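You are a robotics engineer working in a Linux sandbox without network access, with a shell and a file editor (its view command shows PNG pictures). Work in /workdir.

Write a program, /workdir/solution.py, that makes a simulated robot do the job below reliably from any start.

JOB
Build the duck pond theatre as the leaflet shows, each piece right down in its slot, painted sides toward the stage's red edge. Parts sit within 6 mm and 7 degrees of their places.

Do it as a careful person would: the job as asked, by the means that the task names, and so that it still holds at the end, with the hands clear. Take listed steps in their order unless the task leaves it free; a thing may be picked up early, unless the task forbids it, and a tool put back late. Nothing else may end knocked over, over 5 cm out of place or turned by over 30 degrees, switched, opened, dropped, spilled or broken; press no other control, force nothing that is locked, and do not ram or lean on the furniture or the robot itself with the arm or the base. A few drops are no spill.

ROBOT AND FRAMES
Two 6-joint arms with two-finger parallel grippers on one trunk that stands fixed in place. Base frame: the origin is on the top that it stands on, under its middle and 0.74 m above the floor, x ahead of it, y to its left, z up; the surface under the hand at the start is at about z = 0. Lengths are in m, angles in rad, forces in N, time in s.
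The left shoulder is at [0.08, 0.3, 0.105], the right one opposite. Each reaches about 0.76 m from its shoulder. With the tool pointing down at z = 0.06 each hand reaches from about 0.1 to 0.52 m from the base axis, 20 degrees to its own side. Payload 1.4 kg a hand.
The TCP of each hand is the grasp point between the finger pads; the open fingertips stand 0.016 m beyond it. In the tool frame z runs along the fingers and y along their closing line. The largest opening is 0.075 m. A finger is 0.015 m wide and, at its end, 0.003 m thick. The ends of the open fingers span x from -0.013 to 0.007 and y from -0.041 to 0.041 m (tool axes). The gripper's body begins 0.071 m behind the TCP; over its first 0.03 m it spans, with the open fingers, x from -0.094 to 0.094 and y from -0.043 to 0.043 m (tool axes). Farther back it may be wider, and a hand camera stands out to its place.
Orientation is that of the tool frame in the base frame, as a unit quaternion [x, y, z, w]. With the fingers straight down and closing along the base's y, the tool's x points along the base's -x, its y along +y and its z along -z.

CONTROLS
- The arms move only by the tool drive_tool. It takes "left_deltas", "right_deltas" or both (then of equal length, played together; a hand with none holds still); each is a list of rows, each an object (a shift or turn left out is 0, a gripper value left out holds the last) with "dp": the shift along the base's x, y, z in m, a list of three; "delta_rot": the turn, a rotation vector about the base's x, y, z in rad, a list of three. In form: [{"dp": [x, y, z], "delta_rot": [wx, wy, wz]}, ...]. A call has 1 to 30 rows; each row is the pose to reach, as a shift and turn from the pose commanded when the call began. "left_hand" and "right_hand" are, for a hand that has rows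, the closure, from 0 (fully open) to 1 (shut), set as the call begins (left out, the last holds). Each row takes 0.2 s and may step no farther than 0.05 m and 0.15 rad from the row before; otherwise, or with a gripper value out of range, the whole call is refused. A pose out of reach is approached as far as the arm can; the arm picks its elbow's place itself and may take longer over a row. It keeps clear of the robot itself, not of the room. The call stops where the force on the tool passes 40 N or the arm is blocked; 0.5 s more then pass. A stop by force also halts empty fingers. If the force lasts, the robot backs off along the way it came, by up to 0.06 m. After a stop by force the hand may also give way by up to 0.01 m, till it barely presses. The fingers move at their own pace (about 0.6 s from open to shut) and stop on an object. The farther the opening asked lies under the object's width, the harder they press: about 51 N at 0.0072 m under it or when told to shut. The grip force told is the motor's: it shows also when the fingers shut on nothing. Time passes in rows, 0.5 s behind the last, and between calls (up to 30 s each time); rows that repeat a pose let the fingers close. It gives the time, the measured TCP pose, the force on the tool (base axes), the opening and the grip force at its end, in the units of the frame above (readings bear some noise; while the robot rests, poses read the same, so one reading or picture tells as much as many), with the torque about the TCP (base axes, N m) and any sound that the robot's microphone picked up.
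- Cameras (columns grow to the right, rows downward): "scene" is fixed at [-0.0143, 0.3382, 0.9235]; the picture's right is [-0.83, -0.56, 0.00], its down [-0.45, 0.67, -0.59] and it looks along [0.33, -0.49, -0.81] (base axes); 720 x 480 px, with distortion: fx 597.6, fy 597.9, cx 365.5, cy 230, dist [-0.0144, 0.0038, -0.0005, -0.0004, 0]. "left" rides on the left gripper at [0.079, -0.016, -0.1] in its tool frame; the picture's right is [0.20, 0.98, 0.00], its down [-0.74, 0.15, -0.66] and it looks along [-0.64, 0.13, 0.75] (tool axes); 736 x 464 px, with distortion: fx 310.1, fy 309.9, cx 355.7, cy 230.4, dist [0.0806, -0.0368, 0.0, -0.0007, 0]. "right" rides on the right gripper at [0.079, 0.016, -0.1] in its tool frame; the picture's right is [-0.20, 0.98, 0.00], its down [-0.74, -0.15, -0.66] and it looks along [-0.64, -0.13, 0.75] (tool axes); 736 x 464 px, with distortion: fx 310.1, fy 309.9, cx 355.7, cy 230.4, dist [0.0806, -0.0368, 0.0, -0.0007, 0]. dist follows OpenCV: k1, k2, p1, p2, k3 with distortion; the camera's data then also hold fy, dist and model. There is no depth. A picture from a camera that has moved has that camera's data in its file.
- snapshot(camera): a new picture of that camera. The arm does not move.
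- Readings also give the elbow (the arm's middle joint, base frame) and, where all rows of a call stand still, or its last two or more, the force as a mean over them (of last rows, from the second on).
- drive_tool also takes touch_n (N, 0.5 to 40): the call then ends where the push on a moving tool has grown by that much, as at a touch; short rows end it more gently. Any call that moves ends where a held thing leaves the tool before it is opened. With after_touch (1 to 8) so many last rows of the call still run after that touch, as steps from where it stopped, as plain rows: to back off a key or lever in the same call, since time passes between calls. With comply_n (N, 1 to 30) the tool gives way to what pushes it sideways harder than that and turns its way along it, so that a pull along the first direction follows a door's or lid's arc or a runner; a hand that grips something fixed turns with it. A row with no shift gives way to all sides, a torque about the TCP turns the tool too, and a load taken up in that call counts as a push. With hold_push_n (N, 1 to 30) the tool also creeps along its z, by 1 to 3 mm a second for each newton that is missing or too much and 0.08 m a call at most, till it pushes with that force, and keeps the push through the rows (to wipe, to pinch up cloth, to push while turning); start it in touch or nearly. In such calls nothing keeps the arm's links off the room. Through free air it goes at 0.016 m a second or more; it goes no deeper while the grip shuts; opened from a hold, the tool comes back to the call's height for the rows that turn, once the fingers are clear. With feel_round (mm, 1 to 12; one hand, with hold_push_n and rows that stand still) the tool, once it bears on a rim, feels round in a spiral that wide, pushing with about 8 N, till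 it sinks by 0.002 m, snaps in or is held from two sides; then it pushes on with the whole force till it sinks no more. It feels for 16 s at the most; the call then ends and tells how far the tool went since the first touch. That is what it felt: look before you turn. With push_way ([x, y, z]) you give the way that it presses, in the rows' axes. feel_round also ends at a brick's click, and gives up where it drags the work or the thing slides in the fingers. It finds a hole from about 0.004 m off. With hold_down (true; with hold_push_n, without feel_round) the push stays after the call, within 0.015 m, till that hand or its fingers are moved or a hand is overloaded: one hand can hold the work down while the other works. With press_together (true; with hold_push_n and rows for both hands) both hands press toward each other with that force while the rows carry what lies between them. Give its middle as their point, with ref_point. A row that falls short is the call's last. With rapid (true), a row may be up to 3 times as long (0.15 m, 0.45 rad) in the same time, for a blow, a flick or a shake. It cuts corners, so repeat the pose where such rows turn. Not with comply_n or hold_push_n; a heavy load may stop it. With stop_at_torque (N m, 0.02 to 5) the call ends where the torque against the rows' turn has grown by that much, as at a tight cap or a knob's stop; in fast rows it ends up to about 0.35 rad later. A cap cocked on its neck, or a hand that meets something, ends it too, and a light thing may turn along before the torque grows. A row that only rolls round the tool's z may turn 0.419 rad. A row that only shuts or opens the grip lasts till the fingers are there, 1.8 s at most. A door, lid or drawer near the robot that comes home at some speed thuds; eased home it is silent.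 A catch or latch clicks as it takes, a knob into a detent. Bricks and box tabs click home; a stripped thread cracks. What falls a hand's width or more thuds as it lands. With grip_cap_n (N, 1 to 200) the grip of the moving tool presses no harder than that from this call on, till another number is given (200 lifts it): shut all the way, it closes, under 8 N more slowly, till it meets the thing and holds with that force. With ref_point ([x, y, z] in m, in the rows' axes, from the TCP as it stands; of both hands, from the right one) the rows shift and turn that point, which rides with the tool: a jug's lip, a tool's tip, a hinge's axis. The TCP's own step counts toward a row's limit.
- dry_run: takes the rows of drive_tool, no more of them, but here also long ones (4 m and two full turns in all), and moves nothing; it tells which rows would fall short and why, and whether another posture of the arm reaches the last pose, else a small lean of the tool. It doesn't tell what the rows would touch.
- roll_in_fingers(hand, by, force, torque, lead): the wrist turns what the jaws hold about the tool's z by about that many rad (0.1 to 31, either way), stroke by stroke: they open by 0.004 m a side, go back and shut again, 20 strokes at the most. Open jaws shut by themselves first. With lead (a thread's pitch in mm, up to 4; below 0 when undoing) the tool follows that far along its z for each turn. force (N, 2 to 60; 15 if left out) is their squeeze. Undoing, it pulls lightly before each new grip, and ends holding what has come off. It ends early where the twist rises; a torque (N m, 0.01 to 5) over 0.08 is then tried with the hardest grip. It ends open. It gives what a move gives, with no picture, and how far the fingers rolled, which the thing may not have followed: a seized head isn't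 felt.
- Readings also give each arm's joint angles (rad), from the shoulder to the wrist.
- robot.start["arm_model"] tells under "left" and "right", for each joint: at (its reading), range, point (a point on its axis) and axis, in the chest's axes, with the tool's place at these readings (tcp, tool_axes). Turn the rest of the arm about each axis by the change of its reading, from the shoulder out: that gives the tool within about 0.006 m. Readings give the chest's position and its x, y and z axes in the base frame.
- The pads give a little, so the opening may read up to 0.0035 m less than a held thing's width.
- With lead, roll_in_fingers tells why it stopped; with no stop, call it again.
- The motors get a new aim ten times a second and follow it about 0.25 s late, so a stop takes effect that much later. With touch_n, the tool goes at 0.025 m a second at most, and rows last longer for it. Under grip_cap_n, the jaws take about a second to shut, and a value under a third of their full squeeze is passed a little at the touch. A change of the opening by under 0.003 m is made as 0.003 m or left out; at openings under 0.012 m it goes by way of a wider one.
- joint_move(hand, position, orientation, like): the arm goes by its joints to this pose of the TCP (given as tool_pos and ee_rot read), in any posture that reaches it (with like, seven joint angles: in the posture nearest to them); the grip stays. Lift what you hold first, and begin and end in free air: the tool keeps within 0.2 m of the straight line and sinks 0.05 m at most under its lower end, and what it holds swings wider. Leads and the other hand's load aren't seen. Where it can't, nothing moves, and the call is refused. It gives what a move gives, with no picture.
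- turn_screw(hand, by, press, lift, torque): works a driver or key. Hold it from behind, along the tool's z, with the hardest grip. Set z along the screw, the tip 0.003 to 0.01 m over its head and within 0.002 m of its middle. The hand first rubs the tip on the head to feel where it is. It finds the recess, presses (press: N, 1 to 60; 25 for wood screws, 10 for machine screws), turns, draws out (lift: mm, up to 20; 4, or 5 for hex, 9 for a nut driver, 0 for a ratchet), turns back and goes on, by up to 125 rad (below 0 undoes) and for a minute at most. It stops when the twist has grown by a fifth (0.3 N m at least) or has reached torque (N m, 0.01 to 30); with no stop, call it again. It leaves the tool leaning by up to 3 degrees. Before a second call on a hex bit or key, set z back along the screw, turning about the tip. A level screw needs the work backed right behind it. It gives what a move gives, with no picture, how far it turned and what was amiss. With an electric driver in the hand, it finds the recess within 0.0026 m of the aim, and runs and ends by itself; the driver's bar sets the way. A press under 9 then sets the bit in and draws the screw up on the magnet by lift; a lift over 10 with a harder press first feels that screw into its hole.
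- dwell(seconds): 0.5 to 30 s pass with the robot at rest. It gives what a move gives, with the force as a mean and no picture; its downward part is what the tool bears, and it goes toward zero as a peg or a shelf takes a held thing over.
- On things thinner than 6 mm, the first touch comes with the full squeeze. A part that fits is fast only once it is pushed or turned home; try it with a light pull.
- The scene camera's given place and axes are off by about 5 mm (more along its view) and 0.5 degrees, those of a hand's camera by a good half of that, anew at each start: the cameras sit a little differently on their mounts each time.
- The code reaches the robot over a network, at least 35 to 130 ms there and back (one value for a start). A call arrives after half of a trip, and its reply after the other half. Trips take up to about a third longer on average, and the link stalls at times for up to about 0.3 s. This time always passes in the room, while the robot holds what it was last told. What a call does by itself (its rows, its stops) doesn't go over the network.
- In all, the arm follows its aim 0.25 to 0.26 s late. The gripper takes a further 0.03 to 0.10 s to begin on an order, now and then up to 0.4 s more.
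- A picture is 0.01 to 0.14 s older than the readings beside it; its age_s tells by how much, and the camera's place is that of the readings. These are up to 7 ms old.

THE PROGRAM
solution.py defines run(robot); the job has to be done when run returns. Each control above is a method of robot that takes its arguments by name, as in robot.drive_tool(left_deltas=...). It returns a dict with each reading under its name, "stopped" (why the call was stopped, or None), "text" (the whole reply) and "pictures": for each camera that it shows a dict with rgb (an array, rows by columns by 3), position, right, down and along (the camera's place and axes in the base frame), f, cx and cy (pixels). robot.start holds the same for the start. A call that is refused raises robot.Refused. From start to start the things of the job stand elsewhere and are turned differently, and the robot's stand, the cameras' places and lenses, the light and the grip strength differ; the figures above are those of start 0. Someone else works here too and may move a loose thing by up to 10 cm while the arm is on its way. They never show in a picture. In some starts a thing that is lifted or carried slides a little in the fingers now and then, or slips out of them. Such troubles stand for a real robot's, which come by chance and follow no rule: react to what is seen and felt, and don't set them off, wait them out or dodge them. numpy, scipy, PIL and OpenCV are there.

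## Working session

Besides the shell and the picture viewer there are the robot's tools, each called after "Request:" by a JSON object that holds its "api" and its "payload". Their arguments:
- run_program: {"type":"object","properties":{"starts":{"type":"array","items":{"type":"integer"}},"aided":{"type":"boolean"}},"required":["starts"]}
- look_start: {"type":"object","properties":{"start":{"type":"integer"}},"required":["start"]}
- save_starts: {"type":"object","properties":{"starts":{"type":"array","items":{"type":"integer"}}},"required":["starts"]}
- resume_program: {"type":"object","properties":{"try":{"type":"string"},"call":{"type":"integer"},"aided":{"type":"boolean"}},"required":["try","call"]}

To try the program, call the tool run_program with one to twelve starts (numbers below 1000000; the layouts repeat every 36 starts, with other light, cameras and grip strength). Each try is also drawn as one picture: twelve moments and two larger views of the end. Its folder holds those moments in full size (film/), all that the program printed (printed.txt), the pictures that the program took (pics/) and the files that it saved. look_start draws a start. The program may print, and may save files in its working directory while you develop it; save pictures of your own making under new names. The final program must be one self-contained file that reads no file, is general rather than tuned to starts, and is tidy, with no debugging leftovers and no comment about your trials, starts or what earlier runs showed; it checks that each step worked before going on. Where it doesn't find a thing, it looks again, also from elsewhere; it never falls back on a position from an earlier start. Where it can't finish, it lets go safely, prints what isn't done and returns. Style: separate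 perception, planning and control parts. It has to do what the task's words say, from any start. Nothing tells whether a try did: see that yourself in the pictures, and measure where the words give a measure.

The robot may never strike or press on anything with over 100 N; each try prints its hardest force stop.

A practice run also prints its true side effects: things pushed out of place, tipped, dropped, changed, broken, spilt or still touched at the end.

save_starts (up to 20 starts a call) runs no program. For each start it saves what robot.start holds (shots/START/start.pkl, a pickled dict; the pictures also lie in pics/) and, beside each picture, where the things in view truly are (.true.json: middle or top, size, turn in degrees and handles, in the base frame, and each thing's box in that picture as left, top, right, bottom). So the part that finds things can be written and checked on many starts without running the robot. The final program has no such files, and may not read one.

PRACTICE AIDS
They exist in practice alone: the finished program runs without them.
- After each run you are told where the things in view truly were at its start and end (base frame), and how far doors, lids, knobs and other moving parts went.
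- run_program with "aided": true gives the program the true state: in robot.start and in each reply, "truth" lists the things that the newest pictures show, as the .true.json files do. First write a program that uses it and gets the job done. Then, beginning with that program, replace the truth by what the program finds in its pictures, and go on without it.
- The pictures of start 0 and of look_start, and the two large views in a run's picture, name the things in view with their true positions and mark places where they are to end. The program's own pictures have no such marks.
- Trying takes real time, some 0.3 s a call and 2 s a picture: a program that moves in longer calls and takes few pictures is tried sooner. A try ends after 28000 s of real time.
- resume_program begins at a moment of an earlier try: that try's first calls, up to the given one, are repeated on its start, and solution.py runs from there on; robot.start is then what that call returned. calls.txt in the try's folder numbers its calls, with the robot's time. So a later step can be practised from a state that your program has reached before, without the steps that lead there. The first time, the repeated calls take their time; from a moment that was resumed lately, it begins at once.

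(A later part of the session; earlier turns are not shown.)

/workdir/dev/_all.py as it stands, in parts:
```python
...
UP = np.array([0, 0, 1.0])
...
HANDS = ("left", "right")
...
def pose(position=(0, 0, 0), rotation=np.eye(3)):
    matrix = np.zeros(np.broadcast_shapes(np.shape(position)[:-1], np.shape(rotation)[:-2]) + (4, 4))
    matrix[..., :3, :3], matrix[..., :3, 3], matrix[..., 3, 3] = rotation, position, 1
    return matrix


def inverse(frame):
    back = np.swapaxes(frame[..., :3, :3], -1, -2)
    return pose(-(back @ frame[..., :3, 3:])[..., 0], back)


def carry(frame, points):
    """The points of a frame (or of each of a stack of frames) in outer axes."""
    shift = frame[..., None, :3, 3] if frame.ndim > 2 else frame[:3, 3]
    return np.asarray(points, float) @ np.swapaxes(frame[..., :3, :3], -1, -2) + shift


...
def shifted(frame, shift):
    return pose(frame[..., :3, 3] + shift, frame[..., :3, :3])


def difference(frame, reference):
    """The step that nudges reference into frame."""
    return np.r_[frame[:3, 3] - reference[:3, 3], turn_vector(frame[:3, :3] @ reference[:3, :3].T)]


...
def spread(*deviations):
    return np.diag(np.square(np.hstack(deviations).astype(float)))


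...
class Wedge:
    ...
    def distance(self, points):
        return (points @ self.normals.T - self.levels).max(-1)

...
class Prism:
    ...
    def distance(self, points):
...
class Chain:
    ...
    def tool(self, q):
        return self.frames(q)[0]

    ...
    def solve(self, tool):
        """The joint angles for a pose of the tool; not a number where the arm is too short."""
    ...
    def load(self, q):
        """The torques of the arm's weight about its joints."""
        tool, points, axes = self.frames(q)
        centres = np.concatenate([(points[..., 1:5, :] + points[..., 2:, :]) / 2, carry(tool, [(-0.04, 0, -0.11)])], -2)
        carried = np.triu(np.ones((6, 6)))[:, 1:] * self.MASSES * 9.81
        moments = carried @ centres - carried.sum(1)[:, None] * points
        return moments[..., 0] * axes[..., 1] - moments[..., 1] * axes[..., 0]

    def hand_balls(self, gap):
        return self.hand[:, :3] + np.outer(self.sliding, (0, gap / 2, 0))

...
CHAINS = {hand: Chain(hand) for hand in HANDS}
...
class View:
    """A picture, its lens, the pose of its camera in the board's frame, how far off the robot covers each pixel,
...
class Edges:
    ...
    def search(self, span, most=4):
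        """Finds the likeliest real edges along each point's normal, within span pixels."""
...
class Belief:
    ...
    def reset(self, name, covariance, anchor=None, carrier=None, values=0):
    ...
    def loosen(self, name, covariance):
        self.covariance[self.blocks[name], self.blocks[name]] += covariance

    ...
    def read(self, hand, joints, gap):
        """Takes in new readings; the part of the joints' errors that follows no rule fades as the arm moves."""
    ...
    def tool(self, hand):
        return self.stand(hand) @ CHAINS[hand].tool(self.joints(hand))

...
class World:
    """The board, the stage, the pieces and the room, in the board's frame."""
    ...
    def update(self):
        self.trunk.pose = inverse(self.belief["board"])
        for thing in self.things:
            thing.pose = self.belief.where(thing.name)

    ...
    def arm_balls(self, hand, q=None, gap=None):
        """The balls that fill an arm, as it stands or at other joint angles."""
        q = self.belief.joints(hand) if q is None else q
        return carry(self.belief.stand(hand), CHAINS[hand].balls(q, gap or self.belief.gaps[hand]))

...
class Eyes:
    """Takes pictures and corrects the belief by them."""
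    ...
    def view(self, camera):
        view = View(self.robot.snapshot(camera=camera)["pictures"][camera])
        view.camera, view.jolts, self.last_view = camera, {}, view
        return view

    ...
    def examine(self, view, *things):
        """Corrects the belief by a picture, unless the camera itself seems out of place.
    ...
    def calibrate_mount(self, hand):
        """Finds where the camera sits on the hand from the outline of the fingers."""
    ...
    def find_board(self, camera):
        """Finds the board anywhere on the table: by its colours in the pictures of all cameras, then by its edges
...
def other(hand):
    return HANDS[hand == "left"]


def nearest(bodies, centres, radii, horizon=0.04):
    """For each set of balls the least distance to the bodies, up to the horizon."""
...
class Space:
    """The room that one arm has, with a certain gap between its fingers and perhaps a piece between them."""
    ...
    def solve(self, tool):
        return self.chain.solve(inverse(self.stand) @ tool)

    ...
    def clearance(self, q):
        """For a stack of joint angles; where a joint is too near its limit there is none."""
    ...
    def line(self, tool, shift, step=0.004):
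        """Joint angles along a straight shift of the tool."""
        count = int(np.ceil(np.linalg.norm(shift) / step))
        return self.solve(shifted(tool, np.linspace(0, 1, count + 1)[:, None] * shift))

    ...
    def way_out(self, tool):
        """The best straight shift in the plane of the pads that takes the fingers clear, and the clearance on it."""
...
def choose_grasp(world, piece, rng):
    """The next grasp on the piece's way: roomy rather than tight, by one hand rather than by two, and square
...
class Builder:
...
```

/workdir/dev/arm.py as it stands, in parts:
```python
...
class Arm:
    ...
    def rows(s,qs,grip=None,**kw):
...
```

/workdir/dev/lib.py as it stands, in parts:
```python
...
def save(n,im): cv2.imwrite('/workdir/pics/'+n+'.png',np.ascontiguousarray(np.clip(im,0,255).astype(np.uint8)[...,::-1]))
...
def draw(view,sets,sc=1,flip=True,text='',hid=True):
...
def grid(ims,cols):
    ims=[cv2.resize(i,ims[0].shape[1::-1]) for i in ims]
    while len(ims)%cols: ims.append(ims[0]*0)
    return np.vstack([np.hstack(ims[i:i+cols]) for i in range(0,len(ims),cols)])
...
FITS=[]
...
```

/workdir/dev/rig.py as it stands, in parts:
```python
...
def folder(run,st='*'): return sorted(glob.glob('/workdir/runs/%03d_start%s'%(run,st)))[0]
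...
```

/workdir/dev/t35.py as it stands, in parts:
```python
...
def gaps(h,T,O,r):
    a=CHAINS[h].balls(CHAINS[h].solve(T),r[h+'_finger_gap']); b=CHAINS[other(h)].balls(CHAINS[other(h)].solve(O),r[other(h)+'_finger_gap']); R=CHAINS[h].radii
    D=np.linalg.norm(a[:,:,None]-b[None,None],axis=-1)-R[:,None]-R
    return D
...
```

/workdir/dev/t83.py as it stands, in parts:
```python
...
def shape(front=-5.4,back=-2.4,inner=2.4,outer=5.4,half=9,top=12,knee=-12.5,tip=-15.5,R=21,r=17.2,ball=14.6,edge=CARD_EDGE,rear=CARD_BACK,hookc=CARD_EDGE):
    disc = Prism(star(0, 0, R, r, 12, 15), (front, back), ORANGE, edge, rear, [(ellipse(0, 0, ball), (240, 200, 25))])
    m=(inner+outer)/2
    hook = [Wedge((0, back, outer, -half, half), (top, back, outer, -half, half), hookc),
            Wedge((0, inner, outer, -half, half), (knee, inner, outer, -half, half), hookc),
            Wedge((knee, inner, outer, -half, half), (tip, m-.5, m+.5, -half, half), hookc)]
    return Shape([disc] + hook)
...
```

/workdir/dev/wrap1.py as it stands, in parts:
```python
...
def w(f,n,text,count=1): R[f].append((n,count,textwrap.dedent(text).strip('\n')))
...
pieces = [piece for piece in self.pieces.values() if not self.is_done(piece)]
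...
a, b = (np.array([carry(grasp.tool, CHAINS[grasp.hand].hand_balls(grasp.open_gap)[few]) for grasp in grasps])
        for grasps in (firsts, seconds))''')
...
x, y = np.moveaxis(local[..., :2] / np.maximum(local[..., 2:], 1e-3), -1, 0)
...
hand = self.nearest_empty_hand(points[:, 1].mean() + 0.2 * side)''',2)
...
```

View /workdir/pics/a.png

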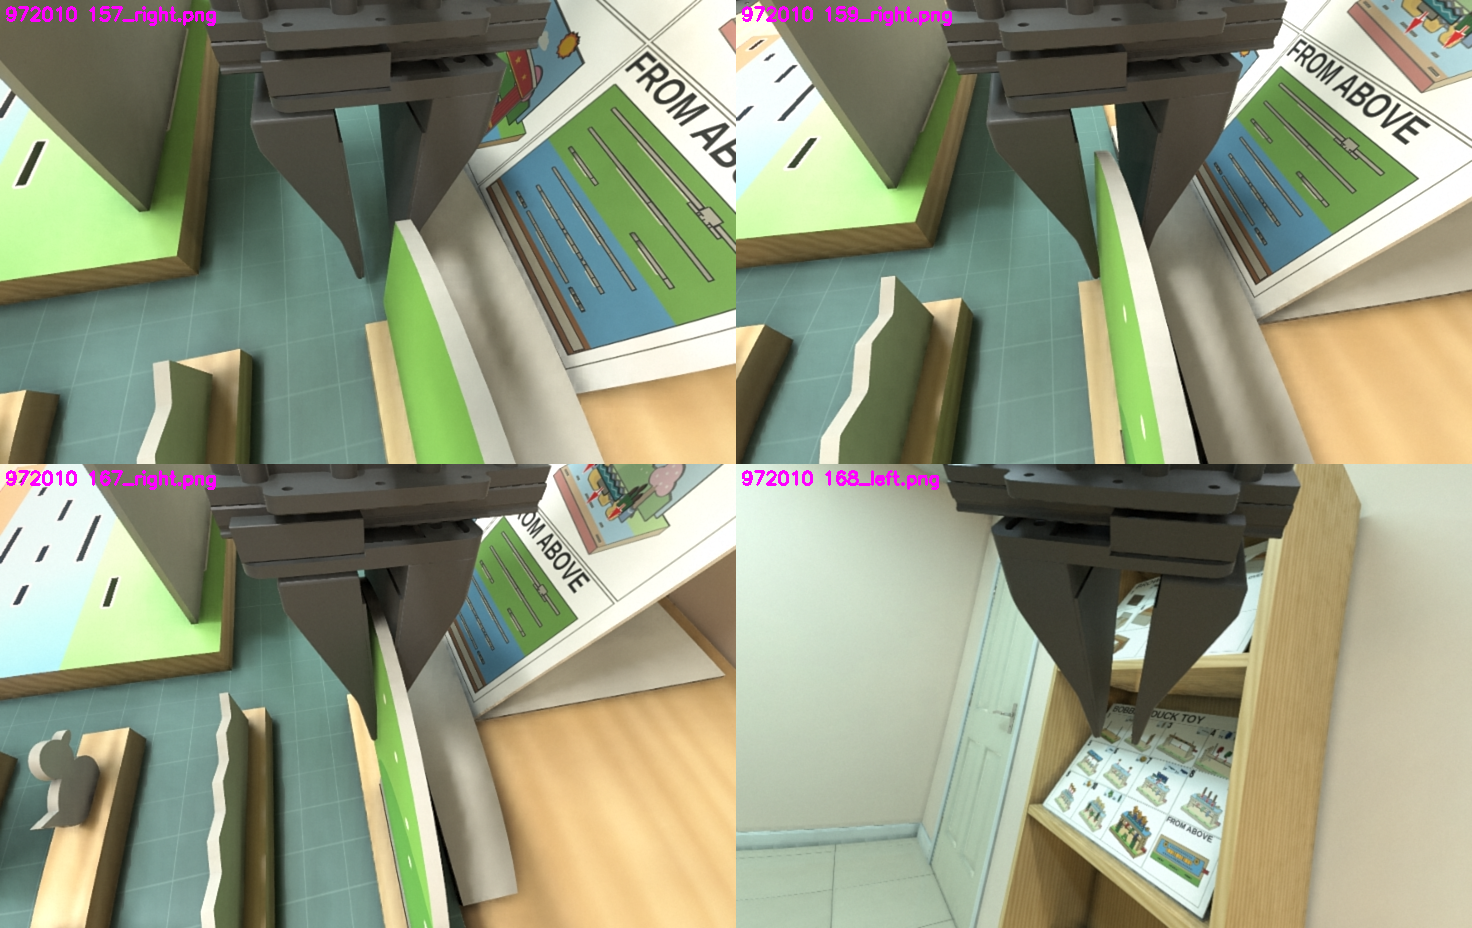

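```bash
cd /workdir && cat > dev/t96.py <<'E'
import sys; sys.path.insert(0,'/workdir/dev')
import lib
from lib import *
lib.SAY=lambda *a:None
F='/workdir/runs/033_start972010/pics/'
def pic(n):
    f=glob.glob(F+'%03d_*.json'%n)[0]; d=json.load(open(f)); d['rgb']=cv2.imread(f[:-4]+'png')[...,::-1]; return f.split('_')[-1][:-5],d
def joints(h,d): return CHAINS[h].solve(View(d).told@inverse(CHAINS[h].mount))
class R:
    def snapshot(s,camera): return {'pictures':{camera:s.p[camera]}}
r=R(); w=World(); b=w.belief; e=Eyes(r,w)
def js(n): return json.load(open(F+n+'.json'))|{'rgb':cv2.imread(F+n+'.png')[...,::-1]}
r.p={c:js('000_'+c) for c in ('scene','left','right')}
for h in HANDS: b.read(h,joints(h,r.p[h]),0.075)
e.find_board('scene')
for h in HANDS: e.calibrate_mount(h)
nums=sorted(int(os.path.basename(f).split('_')[0]) for f in glob.glob(F+'*.json'))
b0=None; w.pieces['arch'].lost=True; hill=w.pieces['hill']; ims=[]
for n in [k for k in nums if 8<k<168]:
    c,d=pic(n); r.p[c]=d
    if c!='scene': b.read(other(c),Builder.PARKED,0.014); b.read(c,joints(c,d),0.014 if n<167 else 0.003)
    if n==157: pickle.dump(b.__dict__,open('/workdir/dev/b157.pkl','wb'))
    if n>150: b.loosen('board',spread(0.003,0.003,0,0,0,0.006))
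    if n>100: w.pieces['sky'].lost or b.reset('sky',World.IN_SLOT,w.pieces['sky'].part.seat,'stage')
    if n==167: b.reset('hill',spread(0.004,0.01,0.01,0.1,0.1,0.05),shifted(hill.pose,0.021*UP))
    v=e.view(c); s=e.examine(v,*[hill]*(n>155))
    if n<150: b0=b['board']
    if n>155:
        print(n,s.values(),np.round(difference(b['board'],b0)[[0,1,5]]*1000),'hill',difference(hill.pose,hill.part.rack)*1000)
        t=inverse(hill.pose)@b.tool(c); print(t)
        balls=carry(t,CHAINS[c].hand_balls(b.gaps[c])); d=hill.shape.distance(balls)-CHAINS[c].hand[:,3]; k=np.argsort(d)[:4]; print(d[k]*1000,CHAINS[c].hand[k]*1000)
        print('board',nearest([w.board,w.stage],w.arm_balls(c)[None,:-5],CHAINS[c].radii[:-5]), 'q',b.joints(c))
        ims.append(draw(v,FITS[-1].sets,1))
save('a',grid(ims,2))
E
time python3 dev/t96.py
```

```text
157 dict_values([True, True, True]) [ 1. -1. -4.] hill [-0.1172  0.269   0.0713  0.7292 -1.6794 -1.301 ]
[[ 0.0076 -1.      0.0029 -0.0001]
 [-0.9838 -0.008  -0.1791  0.1242]
 [ 0.1791 -0.0015 -0.9838  0.0124]
 [ 0.      0.      0.      1.    ]]
[13.5649 13.6738 14.2845 14.3884] [[ 4.9625  1.625  14.5     1.625 ]
 [ 4.9625 -1.625  14.5     1.625 ]
 [ 4.7     2.     10.      2.    ]
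 [ 4.7    -2.     10.      2.    ]]
board [0.0108] q [ 0.2633  0.9374  0.851   1.3974  1.7392 -1.3077]
159 dict_values([True, True, True]) [  2. -11. -15.] hill [ 0.1157  0.2585  0.0717  0.2133 -1.3724 -1.8858]
[[ 0.0406 -0.999   0.0172  0.0061]
 [-0.9989 -0.041  -0.0227  0.0975]
 [ 0.0234 -0.0163 -0.9996  0.0156]
 [ 0.      0.      0.      1.    ]]
[-1.5627 -1.475  -1.3673 -1.358 ] [[ 4.9625  1.625  14.5     1.625 ]
 [ 4.7     2.     10.      2.    ]
 [ 0.15    1.625  14.5     1.625 ]
 [ 4.35    2.5     4.      2.5   ]]
board [-0.0005] q [ 0.1307  0.8444  0.972   1.3123  1.5905 -1.4653]
167 dict_values([True, True, True]) [  2. -10.  -9.] hill [-0.5753 -5.1782 17.4961 -3.9287 -1.8503 -3.6392]
[[ 0.0058 -1.     -0.0028  0.0004]
 [-0.9844 -0.0052 -0.1759  0.0587]
 [ 0.1759  0.0038 -0.9844  0.03  ]
 [ 0.      0.      0.      1.    ]]
[-0.9106 -0.896  -0.885  -0.8841] [[ 4.35    2.5     4.      2.5   ]
 [ 4.7     2.     10.      2.    ]
 [ 4.9625  1.625  14.5     1.625 ]
 [-0.2     2.5     4.      2.5   ]]
board [0.0305] q [ 0.0962  0.8518  0.8713  1.4411  1.7451 -1.4666]
real	0m13.799s
user	0m13.355s
sys	0m0.400s
```

```bash
cd /workdir && cat > dev/t97.py <<'E'
import sys; sys.path.insert(0,'/workdir/dev')
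import lib
from lib import *
lib.SAY=lambda *a:None
w=World(); b=w.belief; b.__dict__.update(pickle.load(open('/workdir/dev/b157.pkl','rb'))); w.leaflet.lost=False
w.pieces['arch'].lost=True; hill=w.pieces['hill']; w.update()
g=choose_grasp(w,hill,np.random.default_rng(0)); print(g.hand); print(g.tool)
def show(tool):
    sp=Space(w,'right',0.014); sp.LEAST_MARGIN=0.02
    for a in (0,20,-20,40,-40,52,-52,65,-65,78,-78,90,-90):
        way=tool[:3,:3]@(np.sin(np.radians(a)),0,-np.cos(np.radians(a)))
        print(a,np.round(way,2),np.round(sp.clearance(sp.line(tool,0.1*way,0.005))*1000).clip(-99).astype(int))
    print(sp.way_out(tool))
show(hill.pose@g.tool)
t=np.array([[0,-1,0,0],[-np.cos(np.radians(10)),0,-np.sin(np.radians(10)),0.0587],[np.sin(np.radians(10)),0,-np.cos(np.radians(10)),0.024],[0,0,0,1]])
show(hill.pose@t)
E
time python3 dev/t97.py; grep -h -A6 "grasp " runs/032_start936000/full.txt | cut -c1-150 | head -40
```

```text
right
[[ 0.     -1.      0.      0.    ]
 [-0.9848  0.     -0.1736 -0.0788]
 [ 0.1736  0.     -0.9848  0.0331]
 [ 0.      0.      0.      1.    ]]
0 [0.   0.17 0.98] [  5   5   5   5   5   5   5 -99 -99 -99 -99 -99 -99 -99 -99 -99 -99 -99 -99 -99 -99]
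20 [ 0.   -0.17  0.98] [  5   5   5   5   5   5   5 -99 -99 -99 -99 -99 -99 -99 -99 -99 -99 -99 -99 -99 -99]
-20 [0.   0.5  0.87] [  5   5   5   5   5   5   5   5 -99 -99 -99 -99 -99 -99 -99 -99 -99 -99 -99 -99 -99]
40 [ 0.   -0.5   0.87] [  5   5   5   5   5   5   5 -99 -99 -99 -99 -99 -99 -99 -99 -99 -99 -99 -99 -99 -99]
-40 [0.   0.77 0.64] [  5   5   5   5   5   5   5   5   5   5   5 -99 -99 -99 -99 -99 -99 -99 -99 -99 -99]
52 [ 0.   -0.67  0.74] [  5   5   5   5   5   5   5   5 -99 -99 -99 -99 -99 -99 -99 -99 -99 -99 -99 -99 -99]
-52 [0.   0.88 0.47] [  5   5   5   5   5   5   5   5   5   5   5   5   5   5 -99 -99 -99 -99 -99 -99 -99]
65 [ 0.   -0.82  0.57] [  5   5   5   5   5   5   5   5   5   6 -99 -99 -99 -99 -99 -99 -99 -99 -99 -99 -99]
-65 [0.   0.97 0.26] [5 5 5 5 5 5 5 5 5 5 5 5 5 5 5 5 5 5 5 5 5]
78 [ 0.   -0.93  0.37] [  5   5   5   5   5   5   5   5   5   5   6   9 -99 -99 -99 -99 -99 -99 -99 -99 -99]
-78 [0.   1.   0.03] [5 5 5 5 5 5 5 5 5 5 5 5 5 5 5 5 5 5 5 5 5]
90 [ 0.   -0.98  0.17] [  5   5   5   5   5   5   5   5   5   5   6   6   8  11  13  15  15 -99 -99 -99 -99]
-90 [ 0.    0.98 -0.17] [ 5  5  5  3  2  0  0 -1 -1 -2 -2 -2 -1 -1 -1  0  1  2  1  0 -1]
(array([ 0.    , -0.0739,  0.013 ]), np.float64(0.004999999999999786))
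0 [0.   0.17 0.98] [  5   5   5   5   5   5 -99 -99 -99 -99 -99 -99 -99 -99 -99 -99 -99 -99 -99 -99 -99]
20 [ 0.   -0.17  0.98] [  5   5   5   5   5   5 -99 -99 -99 -99 -99 -99 -99 -99 -99 -99 -99 -99 -99 -99 -99]
-20 [0.   0.5  0.87] [  5   5   5   5   5   5 -99 -99 -99 -99 -99 -99 -99 -99 -99 -99 -99 -99 -99 -99 -99]
40 [ 0.   -0.5   0.87] [  5   5   5   5   5   5   5   5 -99 -99 -99 -99 -99 -99 -99 -99 -99 -99 -99 -99 -99]
-40 [0.   0.77 0.64] [  5   5   5   5   5   5   5 -99 -99 -99 -99 -99 -99 -99 -99 -99 -99 -99 -99 -99 -99]
52 [ 0.   -0.67  0.74] [  5   5   5   5   5   5   5   5   5   5 -99 -99 -99 -99 -99 -99 -99 -99 -99 -99 -99]
-52 [0.   0.88 0.47] [  5   5   5   5   5   5   5   5 -99 -99 -99 -99 -99 -99 -99 -99 -99 -99 -99 -99 -99]
65 [ 0.   -0.82  0.57] [  5   5   5   5   5   5   5   5   5   5   5   5   5   5 -99 -99 -99 -99 -99 -99 -99]
-65 [0.   0.97 0.26] [  5   5   5   5   5   5   5   5   5   5 -99 -99 -99 -99 -99 -99 -99 -99 -99 -99 -99]
78 [ 0.   -0.93  0.37] [5 5 5 5 5 5 5 5 5 5 5 5 5 5 5 5 5 5 5 5 5]
-78 [0.   1.   0.03] [  5   5   5   5   5   5   5   5   5   5   5   6   9   7 -99 -99 -99 -99 -99 -99 -99]
90 [ 0.   -0.98  0.17] [5 5 5 5 5 5 5 5 5 5 5 5 5 5 5 5 5 5 5 5 5]
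-90 [ 0.    0.98 -0.17] [ 5  5  5  5  4  3  2  1  1  1  4  5  1  0  0 -1 -2 -2 -2 -3 -4]
(None, -1)
  [31] grasp sky left [ 0.  -0.6 -0.8] [  0.   0. 103.] 0.004
    look 34 left b:137/0.94 stage:603/0.85 sky:142/0.98 [-1.1 0.2 4. -4.9 -2.8 7.9] [ 0.1 0. -0. -0.6 0.5 -0.4] [-0.1 0.1 -0. -0.7 -2.4 -0.7]
  [35] settle [-0.3  0.2 -1.4  1.5  4.2  0.5] 2.34>0.79 [ 3.6  0.  15.6 -6.8  8.4 -5.9]
    look 37 left b:196/0.91 stage:366/0.93 sky:167/0.87 [-0.1 -0.5 -0.6 0.7 3.6 -1.1] [ 0.  0. -0. -0.6 0.1 -0.2] [0. 0.2 0.1 0.9 1.4 0.6]
  [38] settle [ 0.6  0.1 -2.7  2.2  5.9 -1.1] 1.50>1.50 [ 0.  -7.1  0.   0.   0.   2.6]
  [39] settle [-0.3 -0.4  0.6  0.1  5.3  5.4] 1.50>0.51 [ 0.8 -6.6  0.   0.   0.   5.5]
  [40] shut [-0.2 -0.4  0.6 -0.1  4.6  5. ] 0.0032 0.004
--
  [64] grasp sun right [ 0.   0.6 -0.8] [ 0.   0.  -0.3] 0.0108
    look 68 right b:596/0.97 stage:0/0.00 sun:85/0.85 [ 0.9 -0.7 -0.1 -0.2 1.9 0.7] [ 0. -0. 0. 0. 0. 0.] [-0.  0.  0.  0.2 -1.1 0.1]
    look 70 right b:546/0.96 stage:0/0.00 sun:90/0.88 [ 0.2 -0.5 -0.1 -0.5 -0.7 1.7] [ 0. -0. 0. 0. -0. 0.] [-0. -0.2 0.1 -0.3 0.3 -0.1]
  [71] shut [ 0.6  0.1  0.8  6.4 -5.4 -1.3] 0.01 0.0108
    look 73 right b:568/0.96 stage:0/0.00 sun:74/0.75 [-0.1 -0. -0.6 -1.4 0.3 0.5] [-0. 0. -0. -0. -0. -0.] [-0.2 -0.1 -0.7 -4.2 3.7 1. ]
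    look 73 right b:568/0.96 stage:0/0.00 sun:73/0.73 J:sun [-0.1 -0. -0.6 -1.4 0.3 0.5] [-0. 0. 0. 0. -0. -0.] [-0.2 -0.1 -0.7 -5.2 3.8 0.9]
    look 73 right b:568/0.96 stage:0/0.00 sun:73/0.72 J:sun [-0.1 -0. -0.6 -1.4 0.3 0.4] [-0. 0. 0. 0. 0. -0.] [-0.2 -0. -0.7 -6.7 3.8 1.1]
--
  [105] grasp hill right [ 0.  0. -1.] [ 0.  44.  75.9] 0.004
    look 107 right b:393/0.96 stage:596/0.86 hill:175/0.96 [ 0.1 1. -0.2 0.8 -1.5 -0.8] [-0. -0.1 0.  0.6 0.7 0.4] [-0.2 0.1 0.  0.1 -0.5 -1.5]
    look 109 right b:401/0.92 stage:550/0.88 hill:198/0.87 [ 0.2 0.4 -0.9 2.1 2.9 1.4] [-0. -0.1 0.  0.3 0.2 0.6] [-0.  0.  0.  0.2 -0.2 0.4]
  [110] shut [ 0.3  0.5 -1.4  1.4  0.6  1. ] 0.003 0.004
    look 112 right b:348/0.98 stage:608/0.88 hill:224/0.73 [ 0. -0.  0.5 -1.4 -1.4 -0.5] [-0. -0.1 0.  0.6 0.6 0.5] [ 0.7 -0.6 1.5 -6.2 -6.4 1.4]
    look 112 right b:348/0.98 stage:608/0.88 hill:225/0.73 J:hill [ 0. -0.  0.5 -1.4 -1.4 -0.5] [-0. -0.1 0.  0.6 0.6 0.4] [ 0.6 -0.7 2. -8.9 -6.7 0.9
    look 112 right b:348/0.98 stage:608/0.88 hill:223/0.74 J:hill [ 0. -0.  0.5 -1.4 -1.4 -0.5] [-0. -0.1 0.  0.6 0.6 0.5] [ 0.6 -1.  2.2 -10.8 -6.8  
--
  [137] grasp apple tree left [ 0.  -0.3 -0.9] [ 0.  0. 64.] 0.004
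    look 140 left b:759/0.93 stage:297/0.86 apple:118/0.87 [-0.3 -0.2 1.1 0.9 -1.8 2.2] [-0.1 0.  0. -0.  0.3 0.2] [-0.  0.1 0.1 0.6 -0.5 -1.6]
  [141] settle [ 0.4  0.6  0.7  4.8 -1.4 -0.7] 2.07>0.60 [0.  0.  8.2 0.  0.  0. ]
    look 143 left b:739/0.92 stage:316/0.88 apple:186/0.88 [-0.4 -0.4 0.4 -1.  0.7 1.1] [-0.1 0.  0. -0.1 0.5 0.2] [-0.1 0.2 0.1 1.  0.6 0.4]
  [144] shut [ 0.1 -0.1 -0.1 -1.2 -2.9 -0.5] 0.0035 0.004
    look 146 left b:746/0.93 stage:371/0.87 apple:160/0.82 [-0.  0.1 -0.5 2.  1.3 1.7] [-0.1 0.  0. -0.1 0.4 0.1] [-0.1 0.4 -0.4 -4.8 1.5 -1.6]
    look 146 left b:746/0.93 stage:371/0.87 apple:161/0.85 J:apple [-0.  0.1 -0.5 2.  1.4 1.7] [-0.1 0.  0. -0.1 0.4 0.1] [-0.1 0.3 -0.2 -7.3 1.1 -1.5
--
  [171] grasp cherry tree left [ 0.  -0.6 -0.8] [ 0.  15.9 91.5] 0.004
    look 175 left b:326/0.93 stage:574/0.82 cherr:153/0.90 [-0.2 0.3 0.6 -0.6 -0.8 2.2] [ 0.  0.  0. -0.3 0.1 -0.2] [-0.1 0.2 0. -0.4 -2.1 -4.3]
    look 177 left b:358/0.95 stage:587/0.84 cherr:178/0.85 [-0.2 0.  0.2 -1.1 -0.2 -0.7] [ 0.1 0.  0. -0.3 0.2 -0.3] [-0.  0.2 -0.  1.1 -0.  0.4]
  [178] settle [-0.7  0.8 -1.2 -1.2  2.2 -1.4] 1.35>1.02 [0.  0.  4.5 0.  0.  3. ]
  [179] shut [-0.3  0.8 -1.  -1.1  0.2 -1.6] 0.0032 0.004
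    look 182 left b:302/0.93 stage:610/0.83 cherr:168/0.77 [-0.1 -0.2 -0.2 0.2 -0.2 -0.5] [ 0.  0.  0. -0.2 0.3 -0.2] [ 0.2 -0.2 0.6 -2.7 -4.3 -2.2]
    look 182 left b:302/0.93 stage:610/0.83 cherr:168/0.77 J:cherr [-0.1 -0.2 -0.2 0.2 -0.2 -0.5] [ 0.  0.  0. -0.2 0.3 -0.2] [ 0.2 0.  0.9 -4.1 -4.3 
--
real	0m1.836s
user	0m1.764s
sys	0m0.064s
```

```bash
cd /workdir && grep -c "fixture missed" runs/02[0-9]_*/full.txt | grep -v ":0"; ls runs/0[23]*/full.txt | wc -l; grep -h "fixture missed" runs/02[0-9]_*/full.txt | awk '{print $4,$5}' | sort | uniq -c
cat > dev/t98.py <<'E'
import glob,re,collections
import numpy as np
tot=low=0; rows=[]; gl=[]
for f in sorted(glob.glob('/workdir/runs/0[23]*/full.txt')):
    if int(f.split('/')[3][:3])<25: continue
    seen={}; L=open(f).read().split('\n')
    for l in L:
        m=re.match(r'\s+look (\d+) (\w+) b:(\d+)/([\d.]+)(?: stage:(\d+)/([\d.]+))?',l)
        if m and 'b:' not in l.split(m.group(4))[1][:4]: seen.setdefault(int(m.group(1)),[]).append((int(m.group(3)),float(m.group(4)),m.group(5),m.group(6),m.group(2)))
    for n,v in seen.items():
        tot+=1
        if v[0][0]>60 and max(x[1] for x in v)<0.68 and n>6: low+=1; rows.append((f.split('/')[3],n,max(v,key=lambda x:x[1])))
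    st=0
    for l in L:
        if '] grasp' in l: st=1; looks=set(); name=l
        elif st and l.strip().startswith('look'): looks.add(l.split()[1])
        elif st and 'settle' in l and len(looks)>=2:
            m=re.search(r'([\d.]+)>',l); gl.append((float(m.group(1)) if m else 99,f.split('/')[3],l.strip()[:70],name.strip()[:30])); st=0
        elif 'shut' in l or '==' in l: st=0
print(tot,low)
for r in rows[:40]: print(r)
gl.sort(); print(len(gl),np.percentile([g[0] for g in gl],[50,90,99])); 
for g in gl[-14:]: print(g)
E
python3 dev/t98.py
```

```text
runs/020_start118/full.txt:3
runs/020_start51/full.txt:3
runs/020_start52/full.txt:2
runs/020_start57/full.txt:3
runs/020_start88/full.txt:3
runs/021_start262/full.txt:3
runs/027_start406/full.txt:1
runs/028_start622/full.txt:3
runs/028_start658/full.txt:4
70
     11 False None
     14 True False
8938 183
('027_start226', 42, (312, 0.66, '1121', '0.93', 'right'))
('027_start226', 140, (194, 0.65, '0', '0.00', 'right'))
('027_start226', 146, (252, 0.61, '0', '0.00', 'right'))
('027_start226', 280, (86, 0.64, '574', '0.92', 'right'))
('027_start226', 580, (401, 0.6, '139', '1.00', 'right'))
('027_start226', 613, (467, 0.55, '0', '0.00', 'right'))
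('027_start334', 188, (113, 0.6, '534', '0.87', 'left'))
('027_start334', 275, (185, 0.64, '574', '0.88', 'right'))
('027_start370', 189, (123, 0.57, '548', '0.88', 'left'))
('027_start370', 203, (148, 0.63, '640', '0.91', 'left'))
('027_start370', 328, (94, 0.65, '559', '0.83', 'left'))
('027_start406', 190, (158, 0.67, '622', '0.91', 'left'))
('027_start406', 281, (187, 0.62, '619', '0.90', 'right'))
('027_start406', 342, (84, 0.62, '559', '0.85', 'left'))
('027_start406', 629, (498, 0.17, '335', '0.10', 'right'))
('027_start442', 194, (175, 0.63, '647', '0.85', 'left'))
('027_start442', 262, (176, 0.62, '554', '0.86', 'right'))
('027_start500013', 174, (128, 0.47, '700', '0.88', 'left'))
('027_start500013', 176, (130, 0.49, '692', '0.87', 'left'))
('027_start500013', 269, (79, 0.25, '641', '0.87', 'left'))
('027_start500013', 272, (81, 0.02, '649', '0.86', 'left'))
('027_start500013', 274, (81, 0.0, '639', '0.87', 'left'))
('027_start500013', 276, (81, 0.0, '632', '0.88', 'left'))
('027_start500013', 278, (80, 0.0, '631', '0.87', 'left'))
('027_start500013', 280, (81, 0.0, '639', '0.87', 'left'))
('027_start500024', 178, (125, 0.59, '616', '0.90', 'left'))
('027_start500024', 185, (102, 0.55, '615', '0.91', 'left'))
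('027_start500024', 249, (174, 0.61, '650', '0.88', 'right'))
('027_start500024', 251, (172, 0.53, '645', '0.89', 'right'))
('027_start500024', 253, (167, 0.54, '651', '0.90', 'right'))
('027_start500024', 279, (73, 0.01, '631', '0.81', 'left'))
('027_start500024', 284, (77, 0.3, '583', '0.81', 'left'))
('027_start500024', 286, (77, 0.0, '583', '0.79', 'left'))
('027_start500024', 288, (76, 0.36, '576', '0.81', 'left'))
('027_start500030', 132, (190, 0.63, '809', '0.86', 'right'))
('027_start500030', 135, (178, 0.62, '828', '0.93', 'right'))
('027_start500030', 145, (161, 0.53, '802', '0.87', 'right'))
('027_start500030', 185, (127, 0.53, '605', '0.91', 'left'))
('027_start500030', 187, (130, 0.56, '592', '0.93', 'left'))
('027_start500035', 339, (96, 0.39, '557', '0.82', 'left'))
262 [ 1.68   3.692 99.   ]
(5.36, '027_start500030', '[36] settle [ 0.3  0.4  1.3 -6.1  9.4 17.1] 5.36>0.96 [  7.5   0.    0', '[30] grasp sky right [ 0.   0.')
(5.37, '027_start500035', '[123] settle [ 1.7 -0.9  1.7 -8.9  5.4 -4.3] 5.37>2.03 [  0.    0.  -1', '[117] grasp hill right [ 0.  0')
(5.38, '028_start550', '[209] settle [  0.8  -0.2   2.4  -1.1 -11.6  -2.7] 5.38>1.64 [  4.4   ', '[203] grasp arch right [-1.  -')
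(5.39, '028_start622', '[200] settle [ 1.7  0.6  1.9  4.9 -9.8  0.4] 5.39>2.12 [ 0.   0.  17.4', '[191] grasp arch right [-0.8  ')
(5.41, '027_start406', '[596] settle [ 0.9 -0.4  2.5  2.5 -9.8  1.9] 5.41>1.61 [ 1.9 20.9  0. ', '[590] grasp arch right [-0.8  ')
(5.42, '028_start658', '[225] settle [ 3.3 -0.5 -5.8  4.1 -0.4  0.1] 5.42>4.06 [  1.7   0.  -3', '[217] grasp arch right [-1.   ')
(5.59, '028_start514', '[229] settle [  0.2   0.7   1.7  -3.3 -12.3   1.7] 5.59>1.05 [ -1.6   ', '[221] grasp arch right [-0.8  ')
(99, '027_start226', '[559] settle [-1.3 -0.7  3.9  2.8  0.7 -4. ] glide', '[552] grasp arch right [-0.9 -')
(99, '027_start226', '[618] settle [ 0.5  1.6  0.9  3.2 -3.   4.4] glide', '[610] grasp arch right [-0.8  ')
(99, '027_start370', '[619] settle [-1.6  0.3  0.2  2.7  2.9  1.1] glide', '[613] grasp arch right [-0.9  ')
(99, '027_start406', '[618] settle [  3.5  -0.8   3.7   1.4 -16.6   0.1] glide', '[611] grasp arch right [-0.8  ')
(99, '027_start442', '[563] settle [-5.4  1.2 13.7  0.5 11.5  8.6] glide', '[554] grasp arch right [-0.9  ')
(99, '028_start478', '[241] settle [-0.6 -0.5 -3.1  0.9 11.6  1.4] glide', '[235] grasp arch right [-0.8  ')
(99, '028_start658', '[190] settle [  1.5   1.6   4.8   0.4 -11.7   1.2] glide', '[183] grasp arch right [-0.9  ')
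```

```bash
cd /workdir && grep -h -B2 "fixture missed" runs/028_start622/full.txt runs/028_start658/full.txt runs/027_start406/full.txt | cut -c1-140; cat dev/ed.py; cp -r src dev/src_v12
```

```text
    look 194 right stage:0/0.00 arch:85/0.99 J:arch [-0.2 -0.2 -0.5 -0.5 1.6 0. ] [ 0. -0. 0. 0. 0. 0.] [ 5.5 7.8 5. -9.8 19.2 2.2]
  [194] jolted arch
  [194] fixture missed False None
--
    look 196 right stage:0/0.00 arch:84/0.99 J:arch [-0.2 -0.2 -0.5 -0.5 1.6 0. ] [ 0. -0. 0. 0. 0. 0.] [ 5.5 7.9 4.9 -9.9 18.9 2.8]
  [196] jolted arch
  [196] fixture missed False None
--
    look 198 right stage:0/0.00 arch:85/0.99 J:arch [-0.2 -0.2 -0.4 -0.5 1.6 -0. ] [ 0. -0. 0. 0. 0. 0.] [ 5.4  7.9  4.7 -10.5 14.5  2.8]
  [198] jolted arch
  [198] fixture missed False None
--
    look 219 right stage:0/0.00 arch:145/0.89 J:arch [ 0.2 -0.1 0.8 -0.2 -2.7 -0.4] [ 0. -0. 0. 0. 0. 0.] [-10.1  5.9 -10.8 39. -67.7  0. ]
  [219] jolted arch
  [219] fixture missed False None
--
    look 221 right b:467/0.21 stage:0/0.00 arch:107/0.75 [-2.7 0.2 -0.9 1. 15.9 3.1] [-0. 0. 0. -0. 0. -0.] [ 3.  -0.6  1.1 -20.7 38.3  9. ]
    look 221 right stage:0/0.00 arch:103/0.80 [-0.5 0.1 -0.4 0.6 3.6 0.8] [-0. 0. -0. 0. 0. -0.] [ 6.3 -0.6  1.1 -27.4 33.7  7.1]
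  [221] fixture missed False None
--
    look 223 right b:465/0.22 stage:0/0.00 arch:107/0.76 [-2.8 0.2 -0.8 1.2 16.  3.2] [-0. 0. 0. -0. 0. -0.] [ 3.1 -0.7  1. -20.4 31.5  9.4]
    look 223 right stage:0/0.00 arch:103/0.80 [-0.5 0.1 -0.4 0.6 3.7 0.8] [-0. 0. 0. 0. 0. -0.] [ 6.5 -0.7  1. -27.1 29.5  7.2]
  [223] fixture missed False None
--
    look 228 right stage:0/0.00 arch:161/0.86 J:arch [-0.2 -0. -0.1 -0.1 1.3 0.2] [ 0. -0. 0. 0. 0. 0.] [ 16.9  2.1  1.2 -15.5 53.5  2.7]
  [228] jolted arch
  [228] fixture missed False None
--
    look 629 right stage:332/0.47 J:stage [-0.1 0.1 -0.3 -0.1 -0.4 1. ] [19.1 -5.2 0. -0.3 0.1 49.2]
  [629] jolted stage
  [629] fixture missed False None
def sub(f,a,b,new):
    f='/workdir/src/'+f; s=open(f).read(); i=s.index(a); j=s.index(b,i+1) if b else len(s); open(f,'w').write(s[:i]+new+s[j:])
def rep(f,a,b):
    f='/workdir/src/'+f; s=open(f).read(); assert s.count(a)==1,(s.count(a),a); open(f,'w').write(s.replace(a,b))
```

```bash
cd /workdir && cat > dev/t99.py <<'E'
"""exits of the grasps chosen for racked pieces, on the beliefs saved in dev runs"""
import sys; sys.path.insert(0,'/workdir/dev')
import lib
from lib import *
from multiprocessing import Pool
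lib.SAY=lambda *a:None
def one(folder):
    out=[]; done=set(); L=open(folder+'/full.txt').read()
    import re
    for n,name in re.findall(r'== \[(\d+)\] ([a-z ]+) t=',L):
        if name in done or name in('arch','end'): continue
        done.add(name); w=World(); d=pickle.load(open(folder+'/state/%04d.pkl'%int(n),'rb')); w.belief.__dict__.update(d['belief'])
        for p in w.things: p.lost=d['lost'][p.name]
        w.update(); p=w.pieces[name]; t=time.time(); g=choose_grasp(w,p,np.random.default_rng(0)); t=time.time()-t
        if g is None: out.append((folder[-12:],name,None)); continue
        sp=Space(w,g.hand,g.open_gap,alone=True); sp.LEAST_MARGIN=0.02; o,l=sp.way_out(p.pose@g.tool)
        out.append((folder[-12:],name,g.hand,np.round(g.tool[1:3,3]*1000),np.round(g.tool[:3,2],2),None if o is None else np.round(o*1000),round(l*1000,1),round(t,1)))
    return out
if __name__=='__main__':
    fs=sorted(glob.glob('/workdir/runs/032*')+glob.glob('/workdir/runs/028*')+glob.glob('/workdir/runs/029*'))
    with Pool(int(os.cpu_count())) as P: R=[x for r in P.map(one,fs) for x in r]
    pickle.dump(R,open('/workdir/dev/%s.pkl'%sys.argv[1],'wb')); print(len(R),'time',sum(r[-1] or 0 for r in R))
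    for r in R:
        if r[2] is None or r[6]<3.5 or r[5][2]<0: print(*r)
E
nproc; time python3 dev/t99.py exits_old
```

```text
2
326 time 138.6
_start699990 sky right [ -8. 125.] [ 0.    0.94 -0.34] [  0. -25.  43.] 1.9 0.4
_start699993 sky right [ -8. 125.] [ 0.    0.94 -0.34] [  0. -25.  43.] 1.9 0.3
_start700009 sky right [ -8. 125.] [ 0.    0.94 -0.34] [  0. -25.  43.] 1.9 0.3
_start700010 sky right [ -8. 125.] [ 0.    0.94 -0.34] [  0. -25.  43.] 1.9 0.4
_start700012 right pillar right [-16.  29.] [ 0.    0.17 -0.98] [  0. -31.  26.] 2.5 0.3
_start936009 sky right [ -8. 125.] [ 0.    0.94 -0.34] [  0. -25.  43.] 1.9 0.4
_start936026 sky right [ -8. 125.] [ 0.    0.94 -0.34] [  0. -25.  43.] 1.9 0.3
_start936028 right pillar right [-16.  29.] [ 0.    0.17 -0.98] [  0. -31.  26.] 2.5 0.3
real	1m45.898s
user	3m8.807s
sys	0m0.596s
```

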